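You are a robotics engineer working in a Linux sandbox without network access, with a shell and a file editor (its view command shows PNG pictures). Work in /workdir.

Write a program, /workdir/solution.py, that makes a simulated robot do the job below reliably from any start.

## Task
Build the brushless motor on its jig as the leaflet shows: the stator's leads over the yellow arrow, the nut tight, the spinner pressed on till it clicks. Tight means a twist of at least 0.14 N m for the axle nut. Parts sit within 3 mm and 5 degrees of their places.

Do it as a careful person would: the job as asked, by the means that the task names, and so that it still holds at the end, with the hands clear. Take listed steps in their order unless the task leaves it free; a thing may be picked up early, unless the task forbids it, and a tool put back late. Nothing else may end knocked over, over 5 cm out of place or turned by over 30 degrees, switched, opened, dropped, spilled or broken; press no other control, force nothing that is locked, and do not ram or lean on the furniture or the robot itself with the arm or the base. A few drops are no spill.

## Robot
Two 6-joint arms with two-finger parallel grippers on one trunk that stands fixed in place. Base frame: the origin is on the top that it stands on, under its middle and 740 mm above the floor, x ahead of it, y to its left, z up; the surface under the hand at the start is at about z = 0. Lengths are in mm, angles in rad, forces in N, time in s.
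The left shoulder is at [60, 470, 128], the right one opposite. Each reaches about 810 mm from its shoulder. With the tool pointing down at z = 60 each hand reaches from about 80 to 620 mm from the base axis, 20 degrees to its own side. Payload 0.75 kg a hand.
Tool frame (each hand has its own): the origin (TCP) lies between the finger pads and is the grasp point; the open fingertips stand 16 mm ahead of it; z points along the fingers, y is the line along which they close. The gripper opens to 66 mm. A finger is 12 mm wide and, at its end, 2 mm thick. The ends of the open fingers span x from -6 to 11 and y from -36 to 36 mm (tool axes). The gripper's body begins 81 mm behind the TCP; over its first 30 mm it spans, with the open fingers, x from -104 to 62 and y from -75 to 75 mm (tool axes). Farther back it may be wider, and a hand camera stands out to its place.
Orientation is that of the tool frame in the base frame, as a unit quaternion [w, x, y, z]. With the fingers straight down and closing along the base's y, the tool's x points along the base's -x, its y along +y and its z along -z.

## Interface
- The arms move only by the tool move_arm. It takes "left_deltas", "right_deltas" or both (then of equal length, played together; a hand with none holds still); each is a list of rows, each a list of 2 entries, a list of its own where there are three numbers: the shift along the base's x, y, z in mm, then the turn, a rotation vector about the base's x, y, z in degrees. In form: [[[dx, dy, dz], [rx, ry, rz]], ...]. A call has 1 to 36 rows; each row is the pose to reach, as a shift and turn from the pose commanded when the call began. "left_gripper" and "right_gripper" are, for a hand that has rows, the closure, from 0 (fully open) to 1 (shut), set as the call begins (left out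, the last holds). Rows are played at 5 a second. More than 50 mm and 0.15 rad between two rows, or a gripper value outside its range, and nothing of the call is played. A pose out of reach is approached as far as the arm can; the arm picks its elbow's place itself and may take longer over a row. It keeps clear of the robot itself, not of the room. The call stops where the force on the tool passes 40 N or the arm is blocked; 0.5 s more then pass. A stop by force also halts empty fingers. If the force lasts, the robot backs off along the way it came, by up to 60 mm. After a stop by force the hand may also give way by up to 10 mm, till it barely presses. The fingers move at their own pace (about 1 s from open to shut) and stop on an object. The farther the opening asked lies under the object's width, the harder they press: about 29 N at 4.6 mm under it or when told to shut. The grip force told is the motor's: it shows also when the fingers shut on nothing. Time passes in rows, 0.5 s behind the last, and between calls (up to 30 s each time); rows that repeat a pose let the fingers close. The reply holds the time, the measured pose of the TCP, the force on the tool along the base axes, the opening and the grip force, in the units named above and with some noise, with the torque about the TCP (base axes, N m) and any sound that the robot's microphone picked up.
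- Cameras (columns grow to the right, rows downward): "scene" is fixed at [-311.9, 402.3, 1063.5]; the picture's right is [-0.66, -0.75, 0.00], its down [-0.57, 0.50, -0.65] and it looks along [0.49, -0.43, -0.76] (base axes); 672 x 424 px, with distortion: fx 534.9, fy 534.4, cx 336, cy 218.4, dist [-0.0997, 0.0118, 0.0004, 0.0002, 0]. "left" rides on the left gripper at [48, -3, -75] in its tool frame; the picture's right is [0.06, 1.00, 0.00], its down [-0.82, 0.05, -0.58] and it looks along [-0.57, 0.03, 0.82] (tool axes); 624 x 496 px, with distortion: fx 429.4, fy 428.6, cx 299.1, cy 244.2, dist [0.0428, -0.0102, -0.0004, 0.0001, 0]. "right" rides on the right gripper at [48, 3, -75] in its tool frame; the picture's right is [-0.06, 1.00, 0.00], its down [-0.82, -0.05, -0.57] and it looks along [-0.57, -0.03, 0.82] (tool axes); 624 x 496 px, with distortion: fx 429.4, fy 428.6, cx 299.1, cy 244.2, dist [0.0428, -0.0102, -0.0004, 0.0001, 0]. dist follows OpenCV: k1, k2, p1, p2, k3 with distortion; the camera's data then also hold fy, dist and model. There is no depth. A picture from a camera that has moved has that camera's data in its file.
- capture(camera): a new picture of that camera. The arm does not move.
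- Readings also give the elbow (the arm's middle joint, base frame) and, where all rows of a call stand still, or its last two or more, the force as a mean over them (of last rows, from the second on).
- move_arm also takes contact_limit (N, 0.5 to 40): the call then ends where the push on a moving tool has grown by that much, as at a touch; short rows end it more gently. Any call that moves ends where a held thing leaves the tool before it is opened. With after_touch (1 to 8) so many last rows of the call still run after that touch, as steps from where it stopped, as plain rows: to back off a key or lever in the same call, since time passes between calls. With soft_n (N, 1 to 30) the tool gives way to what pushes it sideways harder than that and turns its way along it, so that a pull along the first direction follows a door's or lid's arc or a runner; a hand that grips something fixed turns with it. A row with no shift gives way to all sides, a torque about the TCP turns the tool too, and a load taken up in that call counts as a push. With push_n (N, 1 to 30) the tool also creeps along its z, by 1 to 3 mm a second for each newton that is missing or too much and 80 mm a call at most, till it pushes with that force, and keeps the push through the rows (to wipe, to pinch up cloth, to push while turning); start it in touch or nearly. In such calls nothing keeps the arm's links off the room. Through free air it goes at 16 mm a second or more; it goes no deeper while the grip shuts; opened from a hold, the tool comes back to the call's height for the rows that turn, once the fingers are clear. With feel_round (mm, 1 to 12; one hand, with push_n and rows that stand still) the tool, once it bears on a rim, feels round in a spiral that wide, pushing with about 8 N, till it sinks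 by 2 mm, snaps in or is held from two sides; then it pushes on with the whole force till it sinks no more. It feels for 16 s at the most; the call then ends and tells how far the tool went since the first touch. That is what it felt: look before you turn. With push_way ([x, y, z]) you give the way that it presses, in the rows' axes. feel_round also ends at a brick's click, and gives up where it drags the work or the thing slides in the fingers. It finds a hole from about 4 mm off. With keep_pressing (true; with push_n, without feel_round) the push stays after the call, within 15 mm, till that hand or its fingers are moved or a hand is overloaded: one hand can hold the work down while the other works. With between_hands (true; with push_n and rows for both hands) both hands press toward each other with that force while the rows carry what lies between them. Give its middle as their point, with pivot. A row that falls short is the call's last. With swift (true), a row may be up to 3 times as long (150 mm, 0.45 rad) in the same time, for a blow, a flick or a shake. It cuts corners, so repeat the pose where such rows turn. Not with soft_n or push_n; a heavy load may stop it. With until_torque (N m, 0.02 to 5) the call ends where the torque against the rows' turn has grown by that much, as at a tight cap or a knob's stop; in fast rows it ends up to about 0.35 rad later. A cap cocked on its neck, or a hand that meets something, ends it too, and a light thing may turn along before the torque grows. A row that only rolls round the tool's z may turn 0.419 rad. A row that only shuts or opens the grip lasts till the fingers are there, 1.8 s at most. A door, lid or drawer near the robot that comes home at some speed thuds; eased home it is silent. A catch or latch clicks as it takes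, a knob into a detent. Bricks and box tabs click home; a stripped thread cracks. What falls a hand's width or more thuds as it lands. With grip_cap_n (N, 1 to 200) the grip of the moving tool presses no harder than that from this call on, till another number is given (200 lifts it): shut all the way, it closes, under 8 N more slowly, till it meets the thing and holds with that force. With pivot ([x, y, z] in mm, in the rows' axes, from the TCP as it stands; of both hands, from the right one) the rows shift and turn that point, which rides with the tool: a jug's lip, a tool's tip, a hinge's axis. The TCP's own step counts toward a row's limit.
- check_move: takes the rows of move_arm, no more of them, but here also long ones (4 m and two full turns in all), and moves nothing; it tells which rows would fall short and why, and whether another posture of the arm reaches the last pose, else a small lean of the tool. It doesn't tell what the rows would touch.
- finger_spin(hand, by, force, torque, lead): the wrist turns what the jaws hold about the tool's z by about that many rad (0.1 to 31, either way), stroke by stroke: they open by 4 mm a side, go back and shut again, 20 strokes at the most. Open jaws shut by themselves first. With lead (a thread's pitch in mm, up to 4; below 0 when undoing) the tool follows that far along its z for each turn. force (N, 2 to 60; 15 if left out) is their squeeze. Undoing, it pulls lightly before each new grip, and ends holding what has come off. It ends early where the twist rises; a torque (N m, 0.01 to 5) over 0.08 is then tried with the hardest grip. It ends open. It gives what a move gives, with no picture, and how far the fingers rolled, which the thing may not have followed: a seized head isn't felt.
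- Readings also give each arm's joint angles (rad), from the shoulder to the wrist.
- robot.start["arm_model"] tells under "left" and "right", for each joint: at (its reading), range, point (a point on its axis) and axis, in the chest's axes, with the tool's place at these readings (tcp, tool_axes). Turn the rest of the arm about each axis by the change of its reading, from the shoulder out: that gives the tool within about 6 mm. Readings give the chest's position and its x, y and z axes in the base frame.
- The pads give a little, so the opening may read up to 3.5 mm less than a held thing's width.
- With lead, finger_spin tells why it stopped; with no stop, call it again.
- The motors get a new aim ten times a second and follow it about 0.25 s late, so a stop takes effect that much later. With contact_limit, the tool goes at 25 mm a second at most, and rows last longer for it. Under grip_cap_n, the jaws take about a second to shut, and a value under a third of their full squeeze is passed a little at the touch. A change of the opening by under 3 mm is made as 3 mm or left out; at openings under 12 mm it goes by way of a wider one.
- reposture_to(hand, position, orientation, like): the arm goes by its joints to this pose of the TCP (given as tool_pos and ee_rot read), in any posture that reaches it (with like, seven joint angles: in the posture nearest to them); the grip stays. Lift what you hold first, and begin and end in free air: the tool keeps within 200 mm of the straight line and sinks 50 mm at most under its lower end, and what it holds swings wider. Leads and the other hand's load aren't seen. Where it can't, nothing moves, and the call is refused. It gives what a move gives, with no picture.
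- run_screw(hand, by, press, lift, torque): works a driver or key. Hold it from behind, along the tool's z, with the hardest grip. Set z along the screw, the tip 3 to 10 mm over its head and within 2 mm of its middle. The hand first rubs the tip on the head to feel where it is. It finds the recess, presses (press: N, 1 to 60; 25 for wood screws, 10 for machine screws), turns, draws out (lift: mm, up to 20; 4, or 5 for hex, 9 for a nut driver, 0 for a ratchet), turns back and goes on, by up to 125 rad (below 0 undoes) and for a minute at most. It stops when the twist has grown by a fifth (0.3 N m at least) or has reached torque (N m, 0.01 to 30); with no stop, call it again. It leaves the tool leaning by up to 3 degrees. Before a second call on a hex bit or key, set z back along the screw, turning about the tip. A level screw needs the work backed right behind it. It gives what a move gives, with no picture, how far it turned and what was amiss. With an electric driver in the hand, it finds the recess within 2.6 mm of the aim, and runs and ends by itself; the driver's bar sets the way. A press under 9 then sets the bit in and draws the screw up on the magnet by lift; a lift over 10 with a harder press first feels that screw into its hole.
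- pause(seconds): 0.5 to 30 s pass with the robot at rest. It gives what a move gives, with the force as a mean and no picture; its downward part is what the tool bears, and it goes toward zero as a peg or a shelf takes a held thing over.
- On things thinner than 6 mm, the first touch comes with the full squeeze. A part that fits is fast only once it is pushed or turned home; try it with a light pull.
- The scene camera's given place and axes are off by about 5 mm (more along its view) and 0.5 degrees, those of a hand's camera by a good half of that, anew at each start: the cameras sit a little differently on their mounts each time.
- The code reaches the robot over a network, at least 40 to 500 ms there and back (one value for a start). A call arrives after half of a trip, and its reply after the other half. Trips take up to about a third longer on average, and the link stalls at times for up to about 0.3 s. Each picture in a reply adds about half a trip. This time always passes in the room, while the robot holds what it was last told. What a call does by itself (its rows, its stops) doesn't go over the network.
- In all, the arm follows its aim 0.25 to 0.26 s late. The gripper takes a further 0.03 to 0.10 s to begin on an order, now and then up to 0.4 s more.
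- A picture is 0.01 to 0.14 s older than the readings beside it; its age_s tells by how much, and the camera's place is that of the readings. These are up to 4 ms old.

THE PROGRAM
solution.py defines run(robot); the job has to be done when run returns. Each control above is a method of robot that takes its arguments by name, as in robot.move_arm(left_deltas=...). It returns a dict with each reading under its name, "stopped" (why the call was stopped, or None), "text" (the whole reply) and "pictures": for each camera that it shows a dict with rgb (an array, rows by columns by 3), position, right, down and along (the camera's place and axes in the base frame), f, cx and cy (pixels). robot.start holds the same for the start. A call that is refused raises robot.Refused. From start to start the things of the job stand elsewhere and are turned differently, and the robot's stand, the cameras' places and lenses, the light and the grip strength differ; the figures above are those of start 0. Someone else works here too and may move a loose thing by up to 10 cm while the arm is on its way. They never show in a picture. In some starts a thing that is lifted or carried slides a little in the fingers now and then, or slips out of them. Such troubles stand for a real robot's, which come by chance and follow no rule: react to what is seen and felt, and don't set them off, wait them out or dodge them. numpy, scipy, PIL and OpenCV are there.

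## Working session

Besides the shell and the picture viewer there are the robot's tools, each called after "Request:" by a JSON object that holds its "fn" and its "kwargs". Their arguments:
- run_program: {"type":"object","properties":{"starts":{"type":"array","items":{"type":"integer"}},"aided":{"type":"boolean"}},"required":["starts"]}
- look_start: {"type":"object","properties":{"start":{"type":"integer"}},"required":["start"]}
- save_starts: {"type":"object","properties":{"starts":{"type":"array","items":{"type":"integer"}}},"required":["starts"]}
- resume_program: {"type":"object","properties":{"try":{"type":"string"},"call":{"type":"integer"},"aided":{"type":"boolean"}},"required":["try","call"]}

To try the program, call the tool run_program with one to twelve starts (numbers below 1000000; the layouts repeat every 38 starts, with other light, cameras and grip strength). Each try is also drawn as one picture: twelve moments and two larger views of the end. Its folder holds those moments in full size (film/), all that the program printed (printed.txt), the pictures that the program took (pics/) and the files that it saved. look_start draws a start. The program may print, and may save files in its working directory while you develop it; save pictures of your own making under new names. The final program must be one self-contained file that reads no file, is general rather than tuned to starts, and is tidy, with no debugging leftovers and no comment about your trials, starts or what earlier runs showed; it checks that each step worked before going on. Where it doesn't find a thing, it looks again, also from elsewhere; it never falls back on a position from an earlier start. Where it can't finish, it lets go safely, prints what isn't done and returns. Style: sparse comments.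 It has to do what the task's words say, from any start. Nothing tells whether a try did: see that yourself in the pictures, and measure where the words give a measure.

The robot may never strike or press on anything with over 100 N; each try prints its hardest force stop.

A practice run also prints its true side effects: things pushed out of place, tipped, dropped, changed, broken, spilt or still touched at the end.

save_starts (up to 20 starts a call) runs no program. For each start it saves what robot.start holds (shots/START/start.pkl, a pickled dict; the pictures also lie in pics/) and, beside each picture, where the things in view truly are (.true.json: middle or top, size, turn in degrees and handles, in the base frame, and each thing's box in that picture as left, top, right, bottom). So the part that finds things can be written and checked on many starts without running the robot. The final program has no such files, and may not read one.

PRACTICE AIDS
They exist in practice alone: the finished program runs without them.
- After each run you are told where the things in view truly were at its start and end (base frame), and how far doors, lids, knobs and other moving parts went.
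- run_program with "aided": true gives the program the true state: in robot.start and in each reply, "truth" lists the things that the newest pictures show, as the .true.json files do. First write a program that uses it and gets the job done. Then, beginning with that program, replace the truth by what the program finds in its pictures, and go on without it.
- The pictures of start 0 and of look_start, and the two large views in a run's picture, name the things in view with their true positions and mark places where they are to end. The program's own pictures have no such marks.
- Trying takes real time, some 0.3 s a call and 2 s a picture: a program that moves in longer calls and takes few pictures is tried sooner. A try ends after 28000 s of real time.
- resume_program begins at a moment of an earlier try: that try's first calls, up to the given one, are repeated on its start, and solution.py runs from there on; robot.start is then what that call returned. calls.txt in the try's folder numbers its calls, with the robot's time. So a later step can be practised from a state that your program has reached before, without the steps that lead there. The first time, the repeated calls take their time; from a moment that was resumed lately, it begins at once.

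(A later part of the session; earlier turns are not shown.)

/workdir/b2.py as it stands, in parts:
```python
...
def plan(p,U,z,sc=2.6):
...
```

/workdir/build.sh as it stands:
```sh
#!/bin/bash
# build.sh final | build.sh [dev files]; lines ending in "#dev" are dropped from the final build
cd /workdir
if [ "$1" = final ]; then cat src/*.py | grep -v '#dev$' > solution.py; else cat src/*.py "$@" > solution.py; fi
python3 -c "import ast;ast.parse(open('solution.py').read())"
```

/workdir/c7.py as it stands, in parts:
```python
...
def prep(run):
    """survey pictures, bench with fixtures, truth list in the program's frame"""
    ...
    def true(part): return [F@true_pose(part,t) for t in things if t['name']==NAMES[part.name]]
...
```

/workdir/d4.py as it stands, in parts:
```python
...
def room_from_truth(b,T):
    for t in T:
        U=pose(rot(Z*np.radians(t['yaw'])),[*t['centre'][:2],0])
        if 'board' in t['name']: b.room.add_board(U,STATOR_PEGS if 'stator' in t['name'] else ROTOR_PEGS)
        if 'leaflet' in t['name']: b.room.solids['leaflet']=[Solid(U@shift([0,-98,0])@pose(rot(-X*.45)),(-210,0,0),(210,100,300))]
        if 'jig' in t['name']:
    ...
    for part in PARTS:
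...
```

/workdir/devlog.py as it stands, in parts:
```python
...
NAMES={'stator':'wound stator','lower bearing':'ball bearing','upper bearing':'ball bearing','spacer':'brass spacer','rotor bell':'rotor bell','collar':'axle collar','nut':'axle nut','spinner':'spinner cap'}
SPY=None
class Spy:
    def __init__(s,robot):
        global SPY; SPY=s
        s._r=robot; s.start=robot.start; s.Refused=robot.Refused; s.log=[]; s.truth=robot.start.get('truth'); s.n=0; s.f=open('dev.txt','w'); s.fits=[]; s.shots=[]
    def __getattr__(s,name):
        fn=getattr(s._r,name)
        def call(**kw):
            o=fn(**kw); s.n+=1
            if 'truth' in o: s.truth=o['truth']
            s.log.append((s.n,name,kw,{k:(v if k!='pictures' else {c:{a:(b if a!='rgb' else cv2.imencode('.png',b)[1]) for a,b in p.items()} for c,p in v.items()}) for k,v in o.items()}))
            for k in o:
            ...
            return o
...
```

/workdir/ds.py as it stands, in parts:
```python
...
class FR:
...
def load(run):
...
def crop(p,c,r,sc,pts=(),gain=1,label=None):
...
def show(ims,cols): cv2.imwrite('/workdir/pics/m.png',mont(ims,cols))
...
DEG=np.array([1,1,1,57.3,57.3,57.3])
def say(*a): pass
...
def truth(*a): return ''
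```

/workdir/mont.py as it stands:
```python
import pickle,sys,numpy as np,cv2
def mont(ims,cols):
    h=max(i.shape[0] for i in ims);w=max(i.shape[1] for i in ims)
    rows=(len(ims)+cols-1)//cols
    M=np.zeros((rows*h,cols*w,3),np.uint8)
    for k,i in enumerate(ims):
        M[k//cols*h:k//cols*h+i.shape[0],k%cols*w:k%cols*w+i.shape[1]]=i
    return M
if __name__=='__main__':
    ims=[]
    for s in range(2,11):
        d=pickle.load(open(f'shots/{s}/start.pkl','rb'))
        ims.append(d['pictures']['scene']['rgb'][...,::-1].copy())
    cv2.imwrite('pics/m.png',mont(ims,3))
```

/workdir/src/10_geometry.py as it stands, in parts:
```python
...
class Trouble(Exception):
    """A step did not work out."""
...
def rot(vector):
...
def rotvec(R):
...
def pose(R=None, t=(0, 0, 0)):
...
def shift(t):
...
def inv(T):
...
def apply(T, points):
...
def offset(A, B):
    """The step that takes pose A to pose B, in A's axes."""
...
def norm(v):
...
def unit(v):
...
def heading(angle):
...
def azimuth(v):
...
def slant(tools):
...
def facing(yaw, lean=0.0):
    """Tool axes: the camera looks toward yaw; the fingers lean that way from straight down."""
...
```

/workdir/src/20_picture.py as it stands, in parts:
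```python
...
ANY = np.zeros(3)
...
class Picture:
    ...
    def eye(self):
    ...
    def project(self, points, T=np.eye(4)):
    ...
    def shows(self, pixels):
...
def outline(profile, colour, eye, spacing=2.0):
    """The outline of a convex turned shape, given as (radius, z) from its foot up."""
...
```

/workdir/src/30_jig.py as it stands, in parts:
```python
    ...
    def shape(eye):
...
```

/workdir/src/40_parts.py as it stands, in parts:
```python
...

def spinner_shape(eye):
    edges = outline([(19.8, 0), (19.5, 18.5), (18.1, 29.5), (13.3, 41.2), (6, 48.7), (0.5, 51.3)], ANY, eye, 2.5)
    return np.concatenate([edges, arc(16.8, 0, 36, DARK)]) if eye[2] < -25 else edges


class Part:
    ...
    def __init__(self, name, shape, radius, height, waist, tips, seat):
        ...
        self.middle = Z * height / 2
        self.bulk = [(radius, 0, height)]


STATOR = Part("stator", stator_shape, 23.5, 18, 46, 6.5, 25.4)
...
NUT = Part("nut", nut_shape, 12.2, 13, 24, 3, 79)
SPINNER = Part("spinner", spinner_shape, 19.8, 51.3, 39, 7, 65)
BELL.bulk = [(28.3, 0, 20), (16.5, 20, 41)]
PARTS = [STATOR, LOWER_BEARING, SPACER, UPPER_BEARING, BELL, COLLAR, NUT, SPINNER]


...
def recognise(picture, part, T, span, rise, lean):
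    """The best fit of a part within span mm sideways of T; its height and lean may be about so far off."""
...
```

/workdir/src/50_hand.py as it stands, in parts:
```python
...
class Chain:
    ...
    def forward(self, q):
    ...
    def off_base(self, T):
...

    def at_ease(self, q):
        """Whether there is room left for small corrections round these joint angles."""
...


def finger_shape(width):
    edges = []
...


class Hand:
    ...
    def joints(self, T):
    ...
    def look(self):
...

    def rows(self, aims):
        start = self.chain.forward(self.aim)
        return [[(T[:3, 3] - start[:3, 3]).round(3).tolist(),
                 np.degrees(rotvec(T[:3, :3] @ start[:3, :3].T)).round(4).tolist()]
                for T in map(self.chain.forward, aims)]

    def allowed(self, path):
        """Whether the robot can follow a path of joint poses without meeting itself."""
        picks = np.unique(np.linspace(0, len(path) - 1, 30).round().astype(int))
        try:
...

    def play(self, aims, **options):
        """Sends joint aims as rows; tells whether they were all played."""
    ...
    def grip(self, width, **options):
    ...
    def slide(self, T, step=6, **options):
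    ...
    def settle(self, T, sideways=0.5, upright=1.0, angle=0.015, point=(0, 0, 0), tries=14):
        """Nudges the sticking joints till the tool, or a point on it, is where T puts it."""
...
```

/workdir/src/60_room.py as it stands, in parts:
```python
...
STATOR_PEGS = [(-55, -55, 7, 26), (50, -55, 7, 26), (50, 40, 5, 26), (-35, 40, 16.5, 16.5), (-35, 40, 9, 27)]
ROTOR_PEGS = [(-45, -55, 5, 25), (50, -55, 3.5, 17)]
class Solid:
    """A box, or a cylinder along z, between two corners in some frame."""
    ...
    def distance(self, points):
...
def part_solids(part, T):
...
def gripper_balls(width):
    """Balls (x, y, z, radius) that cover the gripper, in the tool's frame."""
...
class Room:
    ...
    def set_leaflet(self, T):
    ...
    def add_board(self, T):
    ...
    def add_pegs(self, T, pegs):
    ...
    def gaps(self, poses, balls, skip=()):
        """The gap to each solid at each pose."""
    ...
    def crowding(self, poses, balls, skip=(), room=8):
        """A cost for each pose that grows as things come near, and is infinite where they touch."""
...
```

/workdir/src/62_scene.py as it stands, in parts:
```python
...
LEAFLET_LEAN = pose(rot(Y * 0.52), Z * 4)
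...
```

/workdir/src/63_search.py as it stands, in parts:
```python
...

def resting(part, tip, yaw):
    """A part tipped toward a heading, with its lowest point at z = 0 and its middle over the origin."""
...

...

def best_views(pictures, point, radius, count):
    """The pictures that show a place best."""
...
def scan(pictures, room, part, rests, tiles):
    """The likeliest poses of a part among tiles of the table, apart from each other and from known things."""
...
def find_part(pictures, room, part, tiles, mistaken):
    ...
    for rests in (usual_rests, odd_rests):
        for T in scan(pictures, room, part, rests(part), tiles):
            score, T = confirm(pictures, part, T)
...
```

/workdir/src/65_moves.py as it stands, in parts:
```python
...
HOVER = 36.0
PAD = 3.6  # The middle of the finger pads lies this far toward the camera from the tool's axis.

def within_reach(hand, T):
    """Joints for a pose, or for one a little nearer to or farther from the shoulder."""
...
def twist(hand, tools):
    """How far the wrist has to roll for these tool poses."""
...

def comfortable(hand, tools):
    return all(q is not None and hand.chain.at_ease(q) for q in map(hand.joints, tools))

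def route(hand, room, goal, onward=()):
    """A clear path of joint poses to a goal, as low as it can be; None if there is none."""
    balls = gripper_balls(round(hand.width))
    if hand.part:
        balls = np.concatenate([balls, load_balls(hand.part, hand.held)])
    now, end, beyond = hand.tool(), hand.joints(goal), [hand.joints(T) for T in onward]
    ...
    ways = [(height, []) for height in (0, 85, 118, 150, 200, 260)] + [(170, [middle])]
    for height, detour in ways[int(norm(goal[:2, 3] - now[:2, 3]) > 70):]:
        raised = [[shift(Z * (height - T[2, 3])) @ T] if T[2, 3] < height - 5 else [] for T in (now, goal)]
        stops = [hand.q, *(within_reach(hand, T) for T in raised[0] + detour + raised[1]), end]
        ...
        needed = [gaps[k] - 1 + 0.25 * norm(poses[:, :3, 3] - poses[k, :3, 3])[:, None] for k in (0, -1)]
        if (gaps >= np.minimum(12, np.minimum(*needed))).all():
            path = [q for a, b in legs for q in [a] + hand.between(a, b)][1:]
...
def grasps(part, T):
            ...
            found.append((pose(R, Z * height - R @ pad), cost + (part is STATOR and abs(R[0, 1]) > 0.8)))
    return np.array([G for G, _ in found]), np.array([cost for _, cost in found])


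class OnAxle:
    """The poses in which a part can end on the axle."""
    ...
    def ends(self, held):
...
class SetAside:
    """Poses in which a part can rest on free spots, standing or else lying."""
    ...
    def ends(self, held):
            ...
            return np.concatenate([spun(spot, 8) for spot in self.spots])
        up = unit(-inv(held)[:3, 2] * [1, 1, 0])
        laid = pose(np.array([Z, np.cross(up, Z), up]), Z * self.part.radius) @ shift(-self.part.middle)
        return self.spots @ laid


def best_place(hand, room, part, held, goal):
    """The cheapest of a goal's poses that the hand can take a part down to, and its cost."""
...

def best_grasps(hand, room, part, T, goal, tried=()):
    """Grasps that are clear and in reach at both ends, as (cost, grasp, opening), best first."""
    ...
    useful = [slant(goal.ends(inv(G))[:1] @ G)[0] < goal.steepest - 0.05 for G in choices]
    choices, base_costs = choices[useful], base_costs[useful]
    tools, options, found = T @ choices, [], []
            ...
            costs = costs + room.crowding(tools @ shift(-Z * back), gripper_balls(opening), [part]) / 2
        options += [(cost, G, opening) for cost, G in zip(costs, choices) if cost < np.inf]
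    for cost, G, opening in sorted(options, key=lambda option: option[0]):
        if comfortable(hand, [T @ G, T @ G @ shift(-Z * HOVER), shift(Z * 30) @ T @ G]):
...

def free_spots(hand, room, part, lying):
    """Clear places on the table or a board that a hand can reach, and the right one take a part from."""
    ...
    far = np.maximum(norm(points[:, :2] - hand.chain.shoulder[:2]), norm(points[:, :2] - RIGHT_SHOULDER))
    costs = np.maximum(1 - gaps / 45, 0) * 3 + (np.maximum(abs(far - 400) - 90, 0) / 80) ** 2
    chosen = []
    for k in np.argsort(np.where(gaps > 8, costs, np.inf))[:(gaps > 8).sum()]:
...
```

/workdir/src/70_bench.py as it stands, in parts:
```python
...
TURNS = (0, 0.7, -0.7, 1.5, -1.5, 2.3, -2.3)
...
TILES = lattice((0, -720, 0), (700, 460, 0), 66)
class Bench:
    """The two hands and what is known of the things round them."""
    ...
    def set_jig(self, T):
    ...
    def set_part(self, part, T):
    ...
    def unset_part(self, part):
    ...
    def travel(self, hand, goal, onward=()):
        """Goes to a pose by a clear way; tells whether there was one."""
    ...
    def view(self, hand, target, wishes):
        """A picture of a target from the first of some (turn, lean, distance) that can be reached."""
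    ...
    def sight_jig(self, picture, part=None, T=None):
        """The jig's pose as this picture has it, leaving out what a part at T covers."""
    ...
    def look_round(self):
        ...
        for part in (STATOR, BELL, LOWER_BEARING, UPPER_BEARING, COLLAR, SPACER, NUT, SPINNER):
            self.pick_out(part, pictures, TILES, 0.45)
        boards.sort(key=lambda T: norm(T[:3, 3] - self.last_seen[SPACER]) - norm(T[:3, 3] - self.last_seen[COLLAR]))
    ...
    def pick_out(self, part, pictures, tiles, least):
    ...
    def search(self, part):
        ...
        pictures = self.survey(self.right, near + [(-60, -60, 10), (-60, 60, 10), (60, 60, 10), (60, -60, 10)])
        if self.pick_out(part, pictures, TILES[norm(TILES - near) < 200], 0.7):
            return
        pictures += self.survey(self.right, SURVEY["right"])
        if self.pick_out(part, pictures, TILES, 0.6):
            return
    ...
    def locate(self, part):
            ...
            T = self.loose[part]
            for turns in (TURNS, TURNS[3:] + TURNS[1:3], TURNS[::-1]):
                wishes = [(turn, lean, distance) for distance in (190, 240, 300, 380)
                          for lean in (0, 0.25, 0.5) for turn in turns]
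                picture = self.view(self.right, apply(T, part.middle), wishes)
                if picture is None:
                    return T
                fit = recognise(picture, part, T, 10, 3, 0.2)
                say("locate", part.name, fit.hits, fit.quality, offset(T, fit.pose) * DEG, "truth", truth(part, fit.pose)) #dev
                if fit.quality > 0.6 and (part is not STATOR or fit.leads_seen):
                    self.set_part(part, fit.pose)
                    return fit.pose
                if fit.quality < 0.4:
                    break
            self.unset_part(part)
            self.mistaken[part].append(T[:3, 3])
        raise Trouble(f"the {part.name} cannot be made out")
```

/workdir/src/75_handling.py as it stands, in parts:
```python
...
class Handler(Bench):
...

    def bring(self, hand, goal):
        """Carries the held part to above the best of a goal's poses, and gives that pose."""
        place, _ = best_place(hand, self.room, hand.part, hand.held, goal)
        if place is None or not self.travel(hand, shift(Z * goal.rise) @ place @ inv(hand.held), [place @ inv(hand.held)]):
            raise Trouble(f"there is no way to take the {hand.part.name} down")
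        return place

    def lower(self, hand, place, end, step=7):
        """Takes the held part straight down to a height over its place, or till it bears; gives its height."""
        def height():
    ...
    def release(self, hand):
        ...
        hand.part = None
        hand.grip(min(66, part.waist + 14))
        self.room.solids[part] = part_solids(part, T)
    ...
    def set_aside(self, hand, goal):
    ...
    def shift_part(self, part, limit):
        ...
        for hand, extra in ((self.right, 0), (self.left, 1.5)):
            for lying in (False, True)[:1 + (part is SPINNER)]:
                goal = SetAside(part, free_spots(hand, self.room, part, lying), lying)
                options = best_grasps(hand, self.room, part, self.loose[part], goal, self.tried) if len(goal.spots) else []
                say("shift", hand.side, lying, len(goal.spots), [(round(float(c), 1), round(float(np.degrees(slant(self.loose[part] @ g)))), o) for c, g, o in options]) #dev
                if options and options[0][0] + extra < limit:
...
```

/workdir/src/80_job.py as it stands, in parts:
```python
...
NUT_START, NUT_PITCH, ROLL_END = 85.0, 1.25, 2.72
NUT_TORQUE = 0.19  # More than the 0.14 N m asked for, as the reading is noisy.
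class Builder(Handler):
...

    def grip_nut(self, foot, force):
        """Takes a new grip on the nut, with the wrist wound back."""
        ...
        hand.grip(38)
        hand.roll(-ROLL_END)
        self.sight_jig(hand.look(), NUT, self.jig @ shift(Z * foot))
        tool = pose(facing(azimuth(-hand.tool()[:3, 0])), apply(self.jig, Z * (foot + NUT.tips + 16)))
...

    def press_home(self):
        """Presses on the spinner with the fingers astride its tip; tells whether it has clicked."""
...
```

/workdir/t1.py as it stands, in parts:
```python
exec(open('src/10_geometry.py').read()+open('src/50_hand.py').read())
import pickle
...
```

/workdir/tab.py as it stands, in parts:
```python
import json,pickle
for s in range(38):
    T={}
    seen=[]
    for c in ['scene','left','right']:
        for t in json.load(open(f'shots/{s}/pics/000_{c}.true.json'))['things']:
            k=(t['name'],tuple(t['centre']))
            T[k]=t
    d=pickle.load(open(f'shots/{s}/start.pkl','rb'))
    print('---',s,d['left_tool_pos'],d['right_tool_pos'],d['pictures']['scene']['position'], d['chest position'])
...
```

```bash
cd /workdir; python3 - <<'E'
def sub(path,*pairs):
    s=open(path).read()
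    for a,b in zip(pairs[::2],pairs[1::2]):
        assert s.count(a)==1,(path,a,s.count(a))
        s=s.replace(a,b)
    open(path,'w').write(s)
open('ed.py','w').write('''def sub(path,*pairs):
    path='/workdir/src/'+path if '/' not in path else path
    s=open(path).read()
    for a,b in zip(pairs[::2],pairs[1::2]):
        assert s.count(a)==1,(path,a,s.count(a))
        s=s.replace(a,b)
    open(path,'w').write(s)
def between(path,a,b,new):
    path='/workdir/src/'+path if '/' not in path else path
    s=open(path).read(); assert s.count(a)==1,(a,s.count(a)); i=s.index(a); j=s.index(b,i) if b else len(s)
    open(path,'w').write(s[:i]+new+s[j:])
''')
from ed import *
between('50_hand.py','    def rows(self','    def allowed','''    def rows(self, aims):
        start, turn, rows = self.chain.forward(self.aim), np.zeros(3), []
        for T in map(self.chain.forward, aims):
            short = rotvec(T[:3, :3] @ start[:3, :3].T)
            turn = min((short, short - 2 * np.pi * unit(short)), key=lambda v: norm(v - turn))
            rows.append([(T[:3, 3] - start[:3, 3]).round(3).tolist(), np.degrees(turn).round(4).tolist()])
        return rows

''')
between('50_hand.py','    def at_ease','def finger_shape','''    def strain(self, q):
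        """A cost that grows as the wrist straightens, and is infinite where no room is left for corrections."""
        if (q is None or q[4] < 0.3 or q[2] < 0.65 or (q < self.low + 0.13).any() or (q > self.high - 0.09).any()
                or self.off_base(self.forward(q)) < 190):
            return np.inf
        return 10 * max(0, 0.75 - q[4]) ** 2


''')
between('65_moves.py','def comfortable','def route','''def strain(hand, tools):
    worst = 0
    for T in tools:
        if worst < np.inf:
            worst = max(worst, hand.chain.strain(hand.joints(T)))
    return worst


''')
sub('65_moves.py','''    for height, detour in ways[int(norm(goal[:2, 3] - now[:2, 3]) > 70):]:
''','''    ways = ways[int(norm(goal[:2, 3] - now[:2, 3]) > 70):]
    for clearance, (height, detour) in itertools.product((12, 4), ways):
''','np.minimum(12, np.minimum(*needed))','np.minimum(clearance, np.minimum(*needed))')
between('65_moves.py','def best_place','def best_grasps','''def best_places(hand, room, part, held, goal, count):
    """Those of a goal's poses that the hand can take a part down to, as (cost, pose), best first."""
    places, found = goal.ends(held), []
    places = places[slant(places @ inv(held)) < goal.steepest]
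    if not len(places):
        return []
    tools = places @ inv(held)
    costs = room.crowding(shift(Z * 2.5) @ tools, gripper_balls(round(part.waist + 6)), [part])
    costs += 0.5 * twist(hand, tools) ** 2 + 4 * slant(tools) ** 2
    for k in np.argsort(costs)[:min(40, np.isfinite(costs).sum())]:
        if sum(cost <= costs[k] for cost, _ in found) >= count:
            break
        found.append((costs[k] + strain(hand, [shift(Z * up) @ tools[k] for up in (-3, goal.rise)]), places[k]))
    return cheapest(found)[:count]


''')
between('65_moves.py','    for cost, G, opening in sorted(options','def free_spots','''    for cost, G, opening in cheapest(options):
        cost += strain(hand, [T @ G, T @ G @ shift(-Z * HOVER), shift(Z * 30) @ T @ G])
        if cost < np.inf:
            found += [(cost + more, G, opening) for more, _ in best_places(hand, room, part, inv(G), goal, 1)]
        if len(found) == 12:
            break
    return cheapest(found)


''')
sub('65_moves.py',"for cost, G in zip(costs, choices) if cost < np.inf]","for cost, G in zip(costs, choices)]",
'def within_reach','''def cheapest(options):
    return sorted((option for option in options if option[0] < np.inf), key=lambda option: option[0])


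def within_reach''',
"    costs = np.maximum(1 - gaps / 45, 0) * 3 + (np.maximum(abs(far - 400) - 90, 0) / 80) ** 2\n",
"""    headroom = room.gaps(spots, np.array([[0, 0, 130, 0]]), ["table", part]).min(1)
    costs = (np.maximum(1 - gaps / 45, 0) * 3 + np.maximum(1 - headroom / 115, 0) * 4
             + (np.maximum(abs(far - 400) - 90, 0) / 80) ** 2)
""")
between('70_bench.py','            for turns in (TURNS, TURNS[3:]','            self.unset_part(part)\n            self.mistaken','''            for turns in (TURNS, TURNS[3:] + TURNS[1:3], TURNS[::-1]):
                wishes = [(turn, lean, distance) for distance in (190, 240, 300, 380)
                          for lean in (0, 0.25, 0.5) for turn in turns]
                picture = self.view(self.right, apply(T, part.middle), wishes)
                if picture is None:
                    return T
                fit = recognise(picture, part, T, 10, 3, 0.2)
                say("locate", part.name, fit.hits, fit.quality, offset(T, fit.pose) * DEG, "truth", truth(part, fit.pose)) #dev
                if fit.quality > 0.6:
                    self.set_part(part, fit.pose)
                    return fit.pose
                if fit.quality < 0.4:
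                    break
''')
sub('70_bench.py',"TILES[norm(TILES - near) < 200], 0.7)","TILES[norm(TILES - near) < 200], 0.62)","pictures, TILES, 0.6)","pictures, TILES, 0.55)","self.pick_out(part, pictures, TILES, 0.45)","self.pick_out(part, pictures, TILES, 0.55)")
between('75_handling.py','    def bring','    def lower','''    def bring(self, hand, goal):
        """Carries the held part to above the best of a goal's poses, and gives that pose."""
        for _, place in best_places(hand, self.room, hand.part, hand.held, goal, 4):
            tool = place @ inv(hand.held)
            if self.travel(hand, shift(Z * goal.rise) @ tool, [tool]):
                return place
        raise Trouble(f"there is no way to take the {hand.part.name} down")

''')
between('75_handling.py','                for lying in (False, True)[:1 + (part is SPINNER)]:\n                    goal = SetAside(part, free_spots(hand, self.room, part, lying), lying)\n                    if hand.part','                if hand.part:\n                    self.put_back','''                for goal in asides(hand, self.room, part):
                    if hand.part:
                        with contextlib.suppress(Trouble):
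                            self.set_aside(hand, goal)
''')
sub('75_handling.py','''            for lying in (False, True)[:1 + (part is SPINNER)]:
                goal = SetAside(part, free_spots(hand, self.room, part, lying), lying)
                options = best_grasps(hand, self.room, part, self.loose[part], goal, self.tried) if len(goal.spots) else []
                say("shift", hand.side, lying,''','''            for goal in asides(hand, self.room, part):
                options = best_grasps(hand, self.room, part, self.loose[part], goal, self.tried)
                say("shift", hand.side, goal.lying,''')
open('src/65_moves.py','a').write('''

def asides(hand, room, part):
    goals = (SetAside(part, free_spots(hand, room, part, lying), lying)
             for lying in (False, True)[:1 + (part is SPINNER)])
    return [goal for goal in goals if len(goal.spots)]
''')
sub('./d4.py',"if 'board' in t['name']: b.room.add_board(U,STATOR_PEGS if 'stator' in t['name'] else ROTOR_PEGS)","if 'board' in t['name']: b.room.add_board(U); b.room.add_pegs(U,STATOR_PEGS if 'stator' in t['name'] else ROTOR_PEGS)",
"b.room.solids['leaflet']=[Solid(U@shift([0,-98,0])@pose(rot(-X*.45)),(-210,0,0),(210,100,300))]","b.room.set_leaflet(U@shift([0,-94,0])@pose(rot(Z*np.pi/2))@LEAFLET_LEAN)")
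E
cat > o1.py <<'E'
from ds import *
import json,time,sys
exec(open('devlog.py').read()); exec(open('d4.py').read())
def bench(s):
    T={}
    for c in ['scene','left','right']:
        for t in json.load(open(f'shots/{s}/pics/000_{c}.true.json'))['things']: T[(t['name'],tuple(t['centre']))]=t
    b=Bench(FR(pickle.load(open(f'shots/{s}/start.pkl','rb')))); room_from_truth(b,list(T.values())); return b
def mounted(b,part):
    b.unset_part(part); b.stack+=[(r,part.seat+l,part.seat+h) for r,l,h in part.bulk]; b.set_jig(b.jig)
if __name__=='__main__':
  only=sys.argv[1].split(',')
  for s in map(int,sys.argv[2:]) if sys.argv[2:] else range(38):
    b=bench(s); out=[]; t0=time.time()
    for part in PARTS:
        if part in b.loose and (only==['all'] or part.name[:3] in only):
            T=b.loose[part]; o=best_grasps(b.right,b.room,part,T,OnAxle(b.jig,part)); txt=''
            if o: txt=f"{o[0][0]:.1f}/{np.degrees(slant(T@o[0][1])):.0f}"
            if not o or o[0][0]>4.5+5*(part is SPINNER):
                for h in(b.right,b.left):
                    for g in asides(h,b.room,part):
                        o=best_grasps(h,b.room,part,T,g)
                        if o: txt+=f" [{h.side[0]}{'L' if g.lying else ''} {o[0][0]:.1f}/{np.degrees(slant(T@o[0][1])):.0f}]"
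            out.append(part.name[:3]+' '+(txt or 'NONE'))
        mounted(b,part)
    print(s,'; '.join(out),f'{time.time()-t0:.0f}s',flush=True)
E
python3 o1.py spi | column -c 200
```

```text
bash: column: command not found
Traceback (most recent call last):
  File "/workdir/o1.py", line 26, in <module>
    print(s,'; '.join(out),f'{time.time()-t0:.0f}s',flush=True)
    ~~~~~^^^^^^^^^^^^^^^^^^^^^^^^^^^^^^^^^^^^^^^^^^^^^^^^^^^^^^
BrokenPipeError: [Errno 32] Broken pipe
Exception ignored on flushing sys.stdout:
BrokenPipeError: [Errno 32] Broken pipe
```

```bash
cd /workdir; python3 o1.py spi | paste - - 
```

```text
0 spi 6.9/33 1s	1 spi 5.7/38 1s
2 spi NONE 3s	3 spi 6.5/31 1s
4 spi 5.6/34 1s	5 spi 7.0/24 1s
6 spi 5.5/39 1s	7 spi 7.6/31 1s
8 spi 6.3/31 1s	9 spi 5.9/31 1s
10 spi 7.1/24 1s	11 spi 5.7/38 1s
12 spi 7.6/16 0s	13 spi 5.8/38 1s
14 spi NONE 2s	15 spi 7.2/33 1s
16 spi 6.3/40 1s	17 spi 7.3/24 1s
18 spi 6.4/24 1s	19 spi 5.4/38 1s
20 spi  [rL 0.0/1] 3s	21 spi 5.6/37 1s
22 spi NONE 3s	23 spi 5.5/38 1s
24 spi 9.5/48 [r 9.5/48] [rL 3.5/24] 3s	25 spi 7.2/24 1s
26 spi 5.7/39 1s	27 spi 7.5/33 1s
28 spi 6.4/40 1s	29 spi 8.0/40 1s
30 spi 5.5/38 1s	31 spi 5.7/39 1s
32 spi  [rL 0.2/1] 3s	33 spi 5.8/39 1s
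34 spi NONE 3s	35 spi 5.5/39 1s
36 spi 7.1/33 1s	37 spi 7.9/33 1s
```

```bash
cd /workdir; python3 tab.py | grep -A1 -E '^--- (34|32|20) ' | grep -v '^--' | tr ';' '\n' | grep -E "spinner|rotor B|jig|leaflet"; python3 - <<'E'
import json,cv2,numpy as np
from mont import mont
ims=[]
for s in (2,14,22,34):
    best=None
    for c in ('right','scene'):
        for t in json.load(open(f'shots/{s}/pics/000_{c}.true.json'))['things']:
            if 'spinner' in t['name']:
                b=t['box']; im=cv2.imread(f'shots/{s}/pics/000_{c}.png'); cx,cy=(b[0]+b[2])/2,(b[1]+b[3])/2; r=max(b[2]-b[0],b[3]-b[1])*1.8; sc=200/r
                o=cv2.warpAffine(im,np.array([[sc,0,sc*(r-cx)],[0,sc,sc*(r-cy)]]),(400,400),flags=cv2.INTER_CUBIC); cv2.putText(o,f'{s} {c}',(3,16),0,.6,(0,255,255),1); ims.append(o)
cv2.imwrite('pics/m.png',mont(ims,4))
E
```

```text
 spinner cap [231, -391, 31] y-154 T91
 rotor B [309, -359, 17] y-91
 motor leaflet [519, -150, 133] y-90
 motor jig [230, -150, 43] y-90
 spinner cap [111, -266, 19] y-171 T91
 rotor B [285, -335, 17] y-86
 motor jig [330, -150, 43] y-90
 motor leaflet [617, -159, 133] y-90
 spinner cap [426, -354, 19] y92 T91
 rotor B [308, -336, 17] y-84
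 motor jig [280, -150, 43] y-90
 motor leaflet [563, -143, 133] y-89Traceback (most recent call last):
  File "<stdin>", line 9, in <module>
KeyError: 'box'
```

View /workdir/pics/m.png

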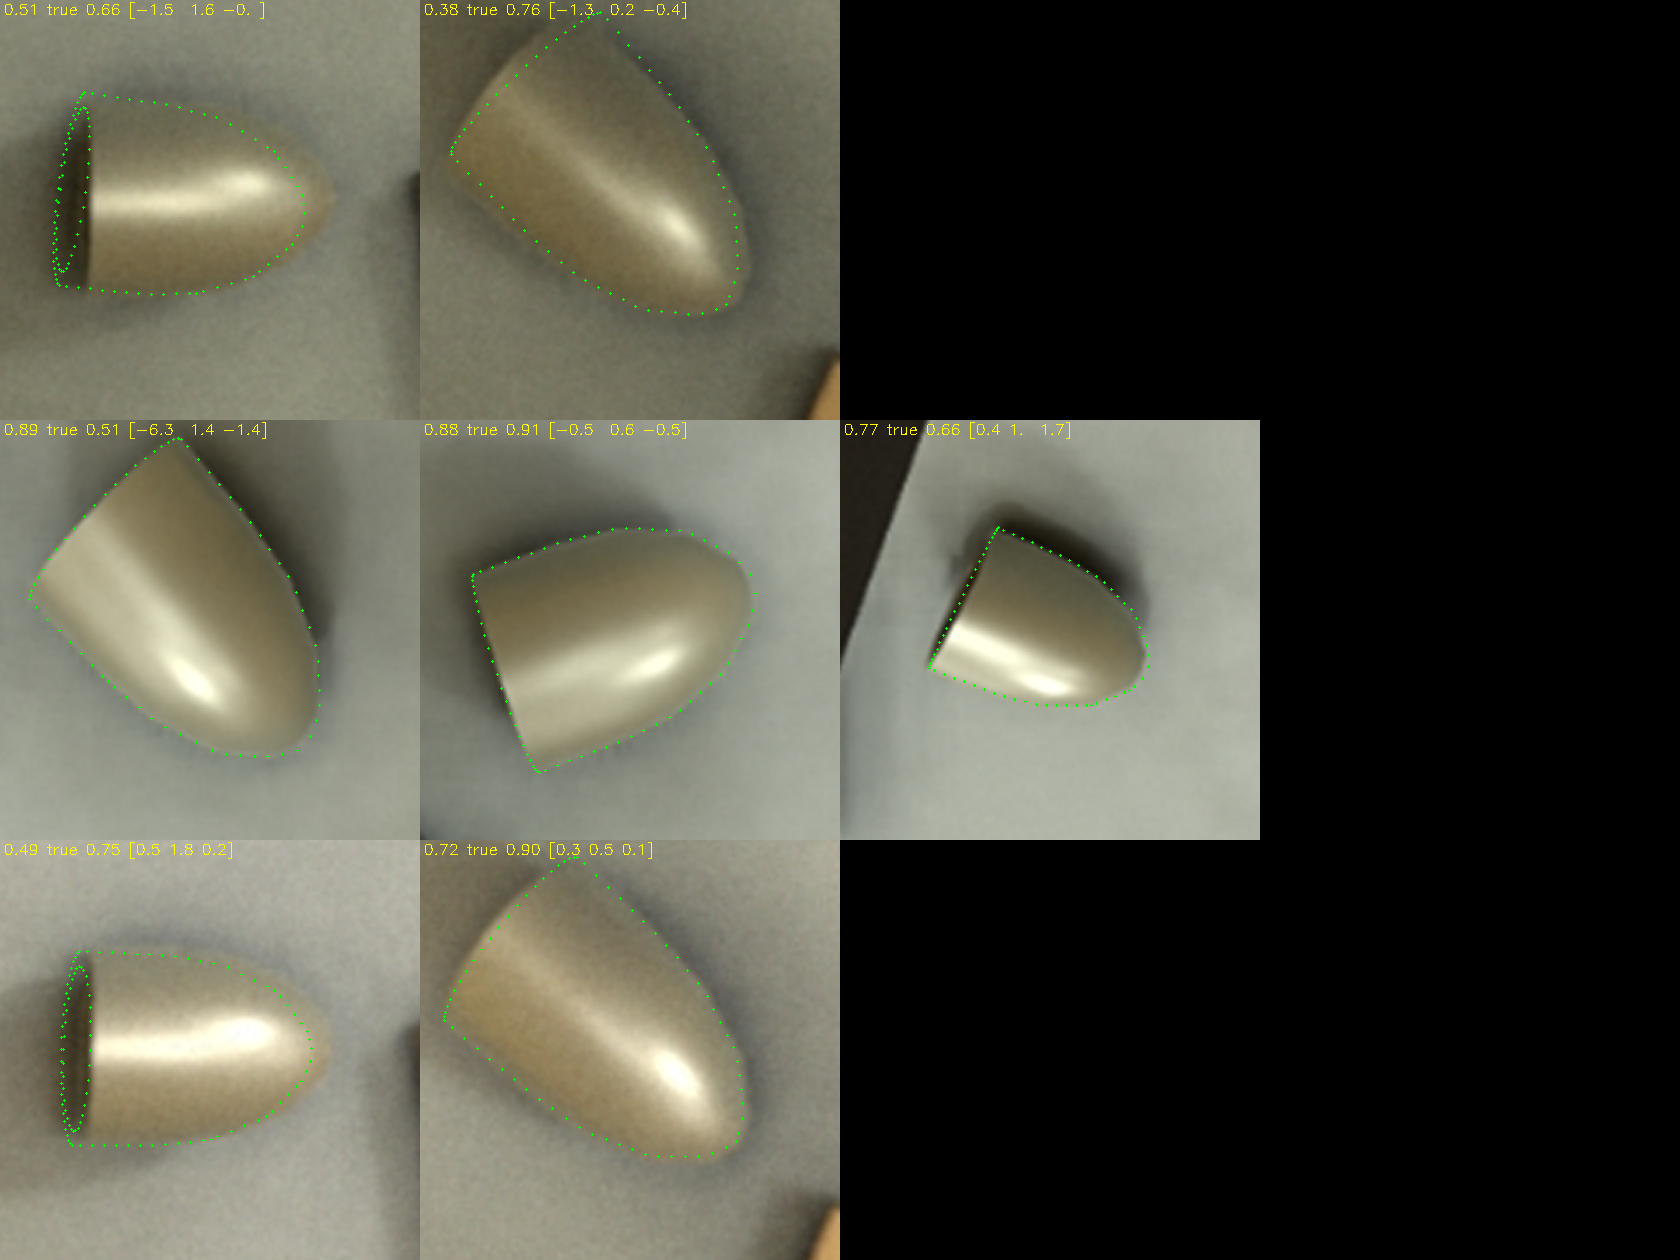

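```bash
cd /workdir; cat > o2.py <<'E'
from o1 import *
ims=[]
for s in map(int,sys.argv[2:]):
    b=bench(s); part={p.name[:3]:p for p in PARTS}[sys.argv[1]]; T=b.loose[part]; c=apply(T,part.middle); st=b.robot.start
    g=np.stack(np.meshgrid(np.arange(-100,100,.5),np.arange(-100,100,.5),indexing='ij'),-1); im=np.full((400,400,3),220,np.uint8)
    for z,col in((5,(120,170,220)),(18,(60,100,160)),(30,(30,30,120))):
        P=np.concatenate([c[:2]-g,np.full((400,400,1),z)],-1)
        for k,grp in b.room.solids.items():
            if k is not part:
                for so in grp: im[so.distance(P)<0]=col
    for u in apply(T,part.shape(apply(inv(T),c+Z*3000))[:,0]): cv2.circle(im,(int((c[1]-u[1])*2+200),int((c[0]-u[0])*2+200)),1,(0,120,0),-1)
    cv2.putText(im,f'{s} {c.round()}',(3,16),0,.5,(0,0,0),1); ims.append(im)
    for cam in('right','scene'):
        p=Picture(st['pictures'][cam]); u=p.project(c); r=100*p.focal[0]/norm(p.eye-c); ims.append(crop(p,u,r,200/r)[:400,:400] if p.shows(u) else im*0)
show([cv2.resize(i,(400,400)) for i in ims[0::3]+ims[1::3]+ims[2::3]],len(ims)//3)
E
python3 o2.py spi 2 14 22 34
```

```text
(no output)
```

View /workdir/pics/m.png

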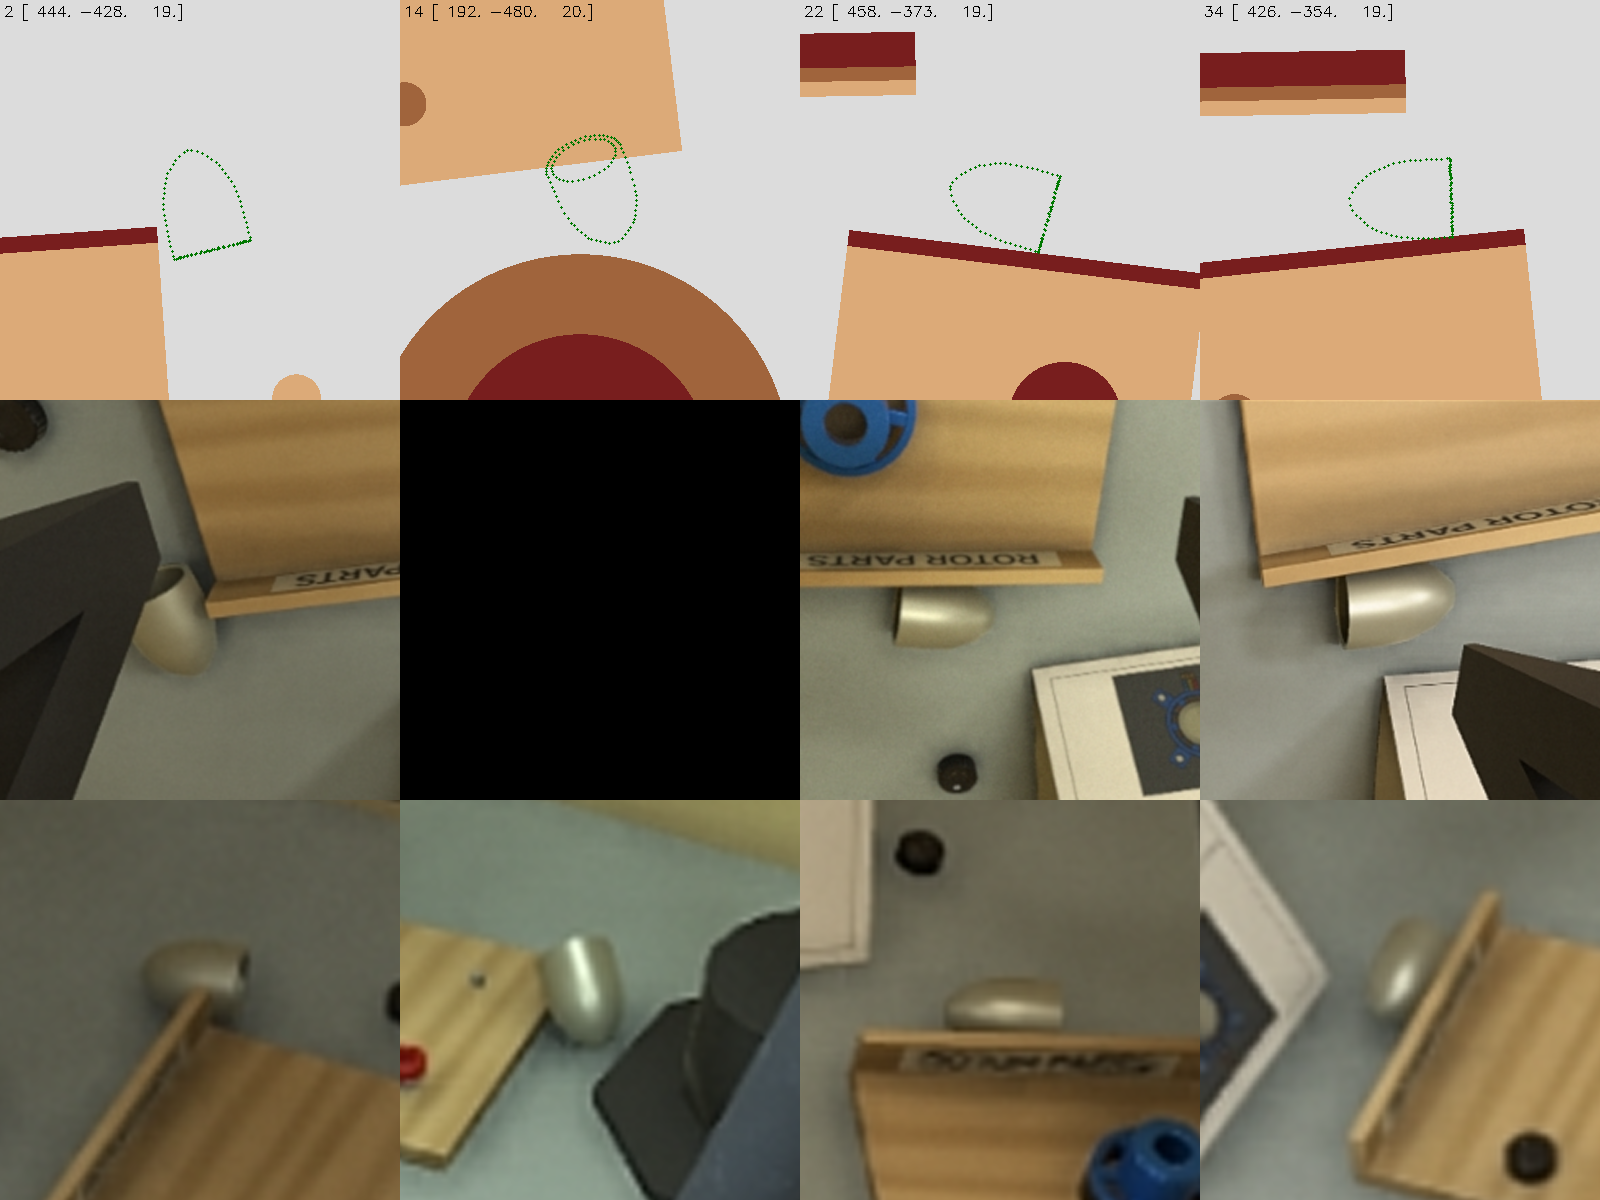

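```bash
cd /workdir; python3 - <<'E'
from ed import *
sub('40_parts.py','''def spinner_shape(eye):
    edges = outline([(19.8, 0), (19.5, 18.5), (18.1, 29.5), (13.3, 41.2), (6, 48.7), (0.5, 51.3)], ANY, eye, 2.5)
''','''SPINNER_PROFILE = [(19.8, 0), (19.5, 18.5), (18.1, 29.5), (13.3, 41.2), (6, 48.7), (0.5, 51.3)]


def spinner_shape(eye):
    edges = outline(SPINNER_PROFILE, ANY, eye, 2.5)
''','''        self.bulk = [(radius, 0, height)]
''','''        self.bulk, self.profile = [(radius, 0, height)], [(radius, 0), (radius, height)]

    def breadth(self, grasp):
        return self.height if abs(grasp[2, 1]) > 0.7 else self.waist

    def resting(self, R):
        """The pose with these axes that has its lowest point at z = 0 and its middle over the origin."""
        depth = max(r * norm(R[2, :2]) - (z - self.height / 2) * R[2, 2] for r, z in self.profile)
        return pose(R, Z * depth) @ shift(-self.middle)
''','BELL.bulk = [(28.3, 0, 20), (16.5, 20, 41)]\n','BELL.bulk = [(28.3, 0, 20), (16.5, 20, 41)]\nSPINNER.profile = SPINNER_PROFILE\n')
between('63_search.py','def resting','def best_views','''def tipped(angle, count):
    return [rot(heading(2 * np.pi * k / count) * angle) for k in range(count)]


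def usual_rests(part):
    if part is SPINNER:
        return tipped(np.pi / 2, 16)
    return [rot(Z * yaw) for yaw in ((0, 0.17, 0.35) if part is STATOR else (0,))]


def odd_rests(part):
    if part is SPINNER:
        return [np.eye(3)] + tipped(2.0, 16)
    return [lean @ R for lean in tipped(0.3, 6) for R in usual_rests(part)]


''')
sub('63_search.py',"scan(pictures, room, part, rests(part), tiles)","scan(pictures, room, part, [part.resting(R) for R in rests(part)], tiles)")
sub('65_moves.py','''    return np.array([G for G, _ in found]), np.array([cost for _, cost in found])
''','''    if abs(up[2]) < 0.3:
        for roll, side in itertools.product((0, 0.2, -0.2), (-1, 1)):
            down = -heading(azimuth(up) + roll)
            R = np.column_stack([np.cross(Z * side, down), Z * side, down])
            found.append((pose(R, part.middle - R @ [PAD, 0, 18.5 - part.radius]), 3 + 10 * roll ** 2))
    return np.array([G for G, _ in found]), np.array([cost for _, cost in found])
''','''        up = unit(-inv(held)[:3, 2] * [1, 1, 0])
        laid = pose(np.array([Z, np.cross(up, Z), up]), Z * self.part.radius) @ shift(-self.part.middle)
        return self.spots @ laid
''','''        back = -inv(held)[:3, 2]
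        up, lean = unit(back * [1, 1, 0]), np.arcsin(back[2])
        pitch = np.clip(lean - np.clip(lean, -0.75, 0.75), -0.7, 0.3)
        return self.spots @ self.part.resting(rot(-Y * pitch) @ np.array([Z, np.cross(up, Z), up]))
''',"gripper_balls(round(part.waist + 6))","gripper_balls(round(part.breadth(inv(held)) + 6))")
between('65_moves.py','    choices, base_costs = choices[useful]','    for cost, G, opening in cheapest','''    breadths, options, found = np.array([part.breadth(G) for G in choices]), [], []
    for breadth, (spare, extra) in itertools.product(set(breadths[useful]), ((15, 0), (9, 1.5))):
        opening, group = min(66, round(breadth + spare)), useful & (breadths == breadth)
        tools = T @ choices[group]
        costs = base_costs[group] + extra + 0.15 * twist(hand, tools) ** 2
        for back in (0, 15, HOVER):
            costs += room.crowding(tools @ shift(-Z * back), gripper_balls(opening), [part]) / 2
        options += [(cost, G, opening) for cost, G in zip(costs, choices[group])]
''')
sub('75_handling.py',"hand.grip(min(66, part.waist + 14))","hand.grip(min(66, part.breadth(inv(hand.held)) + 14))")

between('80_job.py','    def grip_nut','    def press_home','''    def grip_nut(self, foot, hard):
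        """Takes a new grip on the nut: lightly and wound back for a stroke, or hard and with the whole pads."""
        hand = self.right
        hand.grip(38)
        hand.roll(min(hand.q[5] - 0.2, 1.5) if hard and hand.q[5] > -2 else -ROLL_END + 0.5 * hard)
        self.sight_jig(hand.look(), NUT, self.jig @ shift(Z * foot))
        tool = pose(facing(azimuth(-hand.tool()[:3, 0])), apply(self.jig, Z * (foot + NUT.tips + 16)))
        tool = tool @ shift(-X * PAD * hard)
        if norm(offset(tool, hand.tool())[:3]) > 6:
            hand.slide(tool, 4)
        hand.settle(tool, 0.9, 1.2, 0.02)
        hand.grip(0, grip_cap_n=200 if hard else 17)
        say("nut grip", hand.width, hand.reply["right_grasp_force"], offset(tool, hand.tool()) * DEG, hand.force) #dev
        if hand.width < NUT.waist - 6:
            raise Trouble("the nut has come off the axle")

    def wrench(self, friction):
        """Twists the gripped nut little by little; gives the torque that it bore twice over."""
        hand, twists = self.right, [0, 0]
        for _ in range(24):
            hand.play([hand.aim + [0, 0, 0, 0, 0, 0.009]] * 3)
            twists.append(hand.moment - friction)
            borne = sorted(twists)[-2]
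            if borne > NUT_TORQUE or max(twists[-2:]) < borne - 0.08:
                break
        say("wrench", friction, np.array(twists) * 100, hand.width) #dev
        return borne

    def tighten(self, foot):
        """Runs the nut down, stroke by stroke, and makes it tight."""
        hand, frictions, twists, stiff = self.right, [0.03], [], foot < NUT.seat + 0.5
        self.room.solids[NUT] = part_solids(NUT, self.jig @ shift(Z * foot))
        yaw = azimuth(self.jig[:3, 3] - hand.chain.shoulder)
        if not hand.part and not self.travel(hand, pose(facing(yaw), apply(self.jig, Z * (foot + NUT.height + 24)))):
            raise Trouble("there is no way to the nut")
        while foot > NUT.seat - 3 and len(twists) < 6:
            if stiff:
                self.grip_nut(max(foot, NUT.seat), True)
                twists.append(self.wrench(max(np.median(frictions), 0.02)))
                if twists[-1] > NUT_TORQUE or sum(twist > 0.16 for twist in twists) > 2:
                    hand.grip(38)
                    hand.slide(shift(Z * 30) @ hand.tool())
                    return True
                stiff = twists[-1] > 0.08
                continue
            if hand.part:
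                hand.part, stroke = None, np.clip(2.5 / (norm(hand.held[:2, 3]) + 0.1), 1, 5)
            else:
                self.grip_nut(max(foot, NUT.seat), False)
                stroke = 2 * ROLL_END
            start = hand.q[5]
            stiff = not hand.roll(min(start + stroke, ROLL_END), until_torque=0.13) or hand.moment > 0.15
            foot -= (hand.q[5] - start) * NUT_PITCH / (2 * np.pi)
            say("stroke", stiff, start, hand.q[5], foot, hand.moment, hand.force, hand.width, hand.reply["stopped"], offset(self.jig, hand.tool())[:3]) #dev
            if not stiff:
                frictions.append(hand.moment)
            stiff = stiff or foot < NUT.seat - 0.5
        raise Trouble("the nut does not get tight")

''')
E
python3 o1.py spi 2 14 22 34 20 32 24 0 1
```

```text
2 spi  [rL 3.8/1] 3s
14 spi  [rL 3.4/27] 3s
22 spi  [rL 3.7/1] 4s
34 spi  [rL 4.5/12] 3s
20 spi  [rL 0.0/1] 3s
32 spi  [rL 0.2/1] 3s
24 spi 9.5/48 [r 9.5/48] [rL 3.5/24] 3s
0 spi 6.9/33 1s
1 spi 5.7/38 1s
```

```bash
cd /workdir; python3 - <<'E'
from ed import *
sub('80_job.py',"        hand.roll(min(hand.q[5] - 0.2, 1.5) if hard and hand.q[5] > -2 else -ROLL_END + 0.5 * hard)\n","        hand.roll(-ROLL_END)\n",
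'''"""Takes a new grip on the nut: lightly and wound back for a stroke, or hard and with the whole pads."""''','''"""Winds the wrist back and grips the nut anew: lightly for a stroke, or hard and with the whole pads."""''')
sub('./devlog.py',"            o=fn(**kw); s.n+=1\n","            if s.n>CAP or _tm.time()-s.t0>2400: raise RuntimeError('cap')\n            o=fn(**kw); s.n+=1\n","s.shots=[]\n","s.shots=[]; s.t0=_tm.time()\n","SPY=None\nclass","SPY=None; CAP=1150\nclass")
E
sed -i 's/^RESUME=.*/RESUME=None/' d7.py; ./build.sh devlog.py d7.py; python3 -m pyflakes solution.py 2>&1 | head
```

```text
python3.13: No module named pyflakes
```

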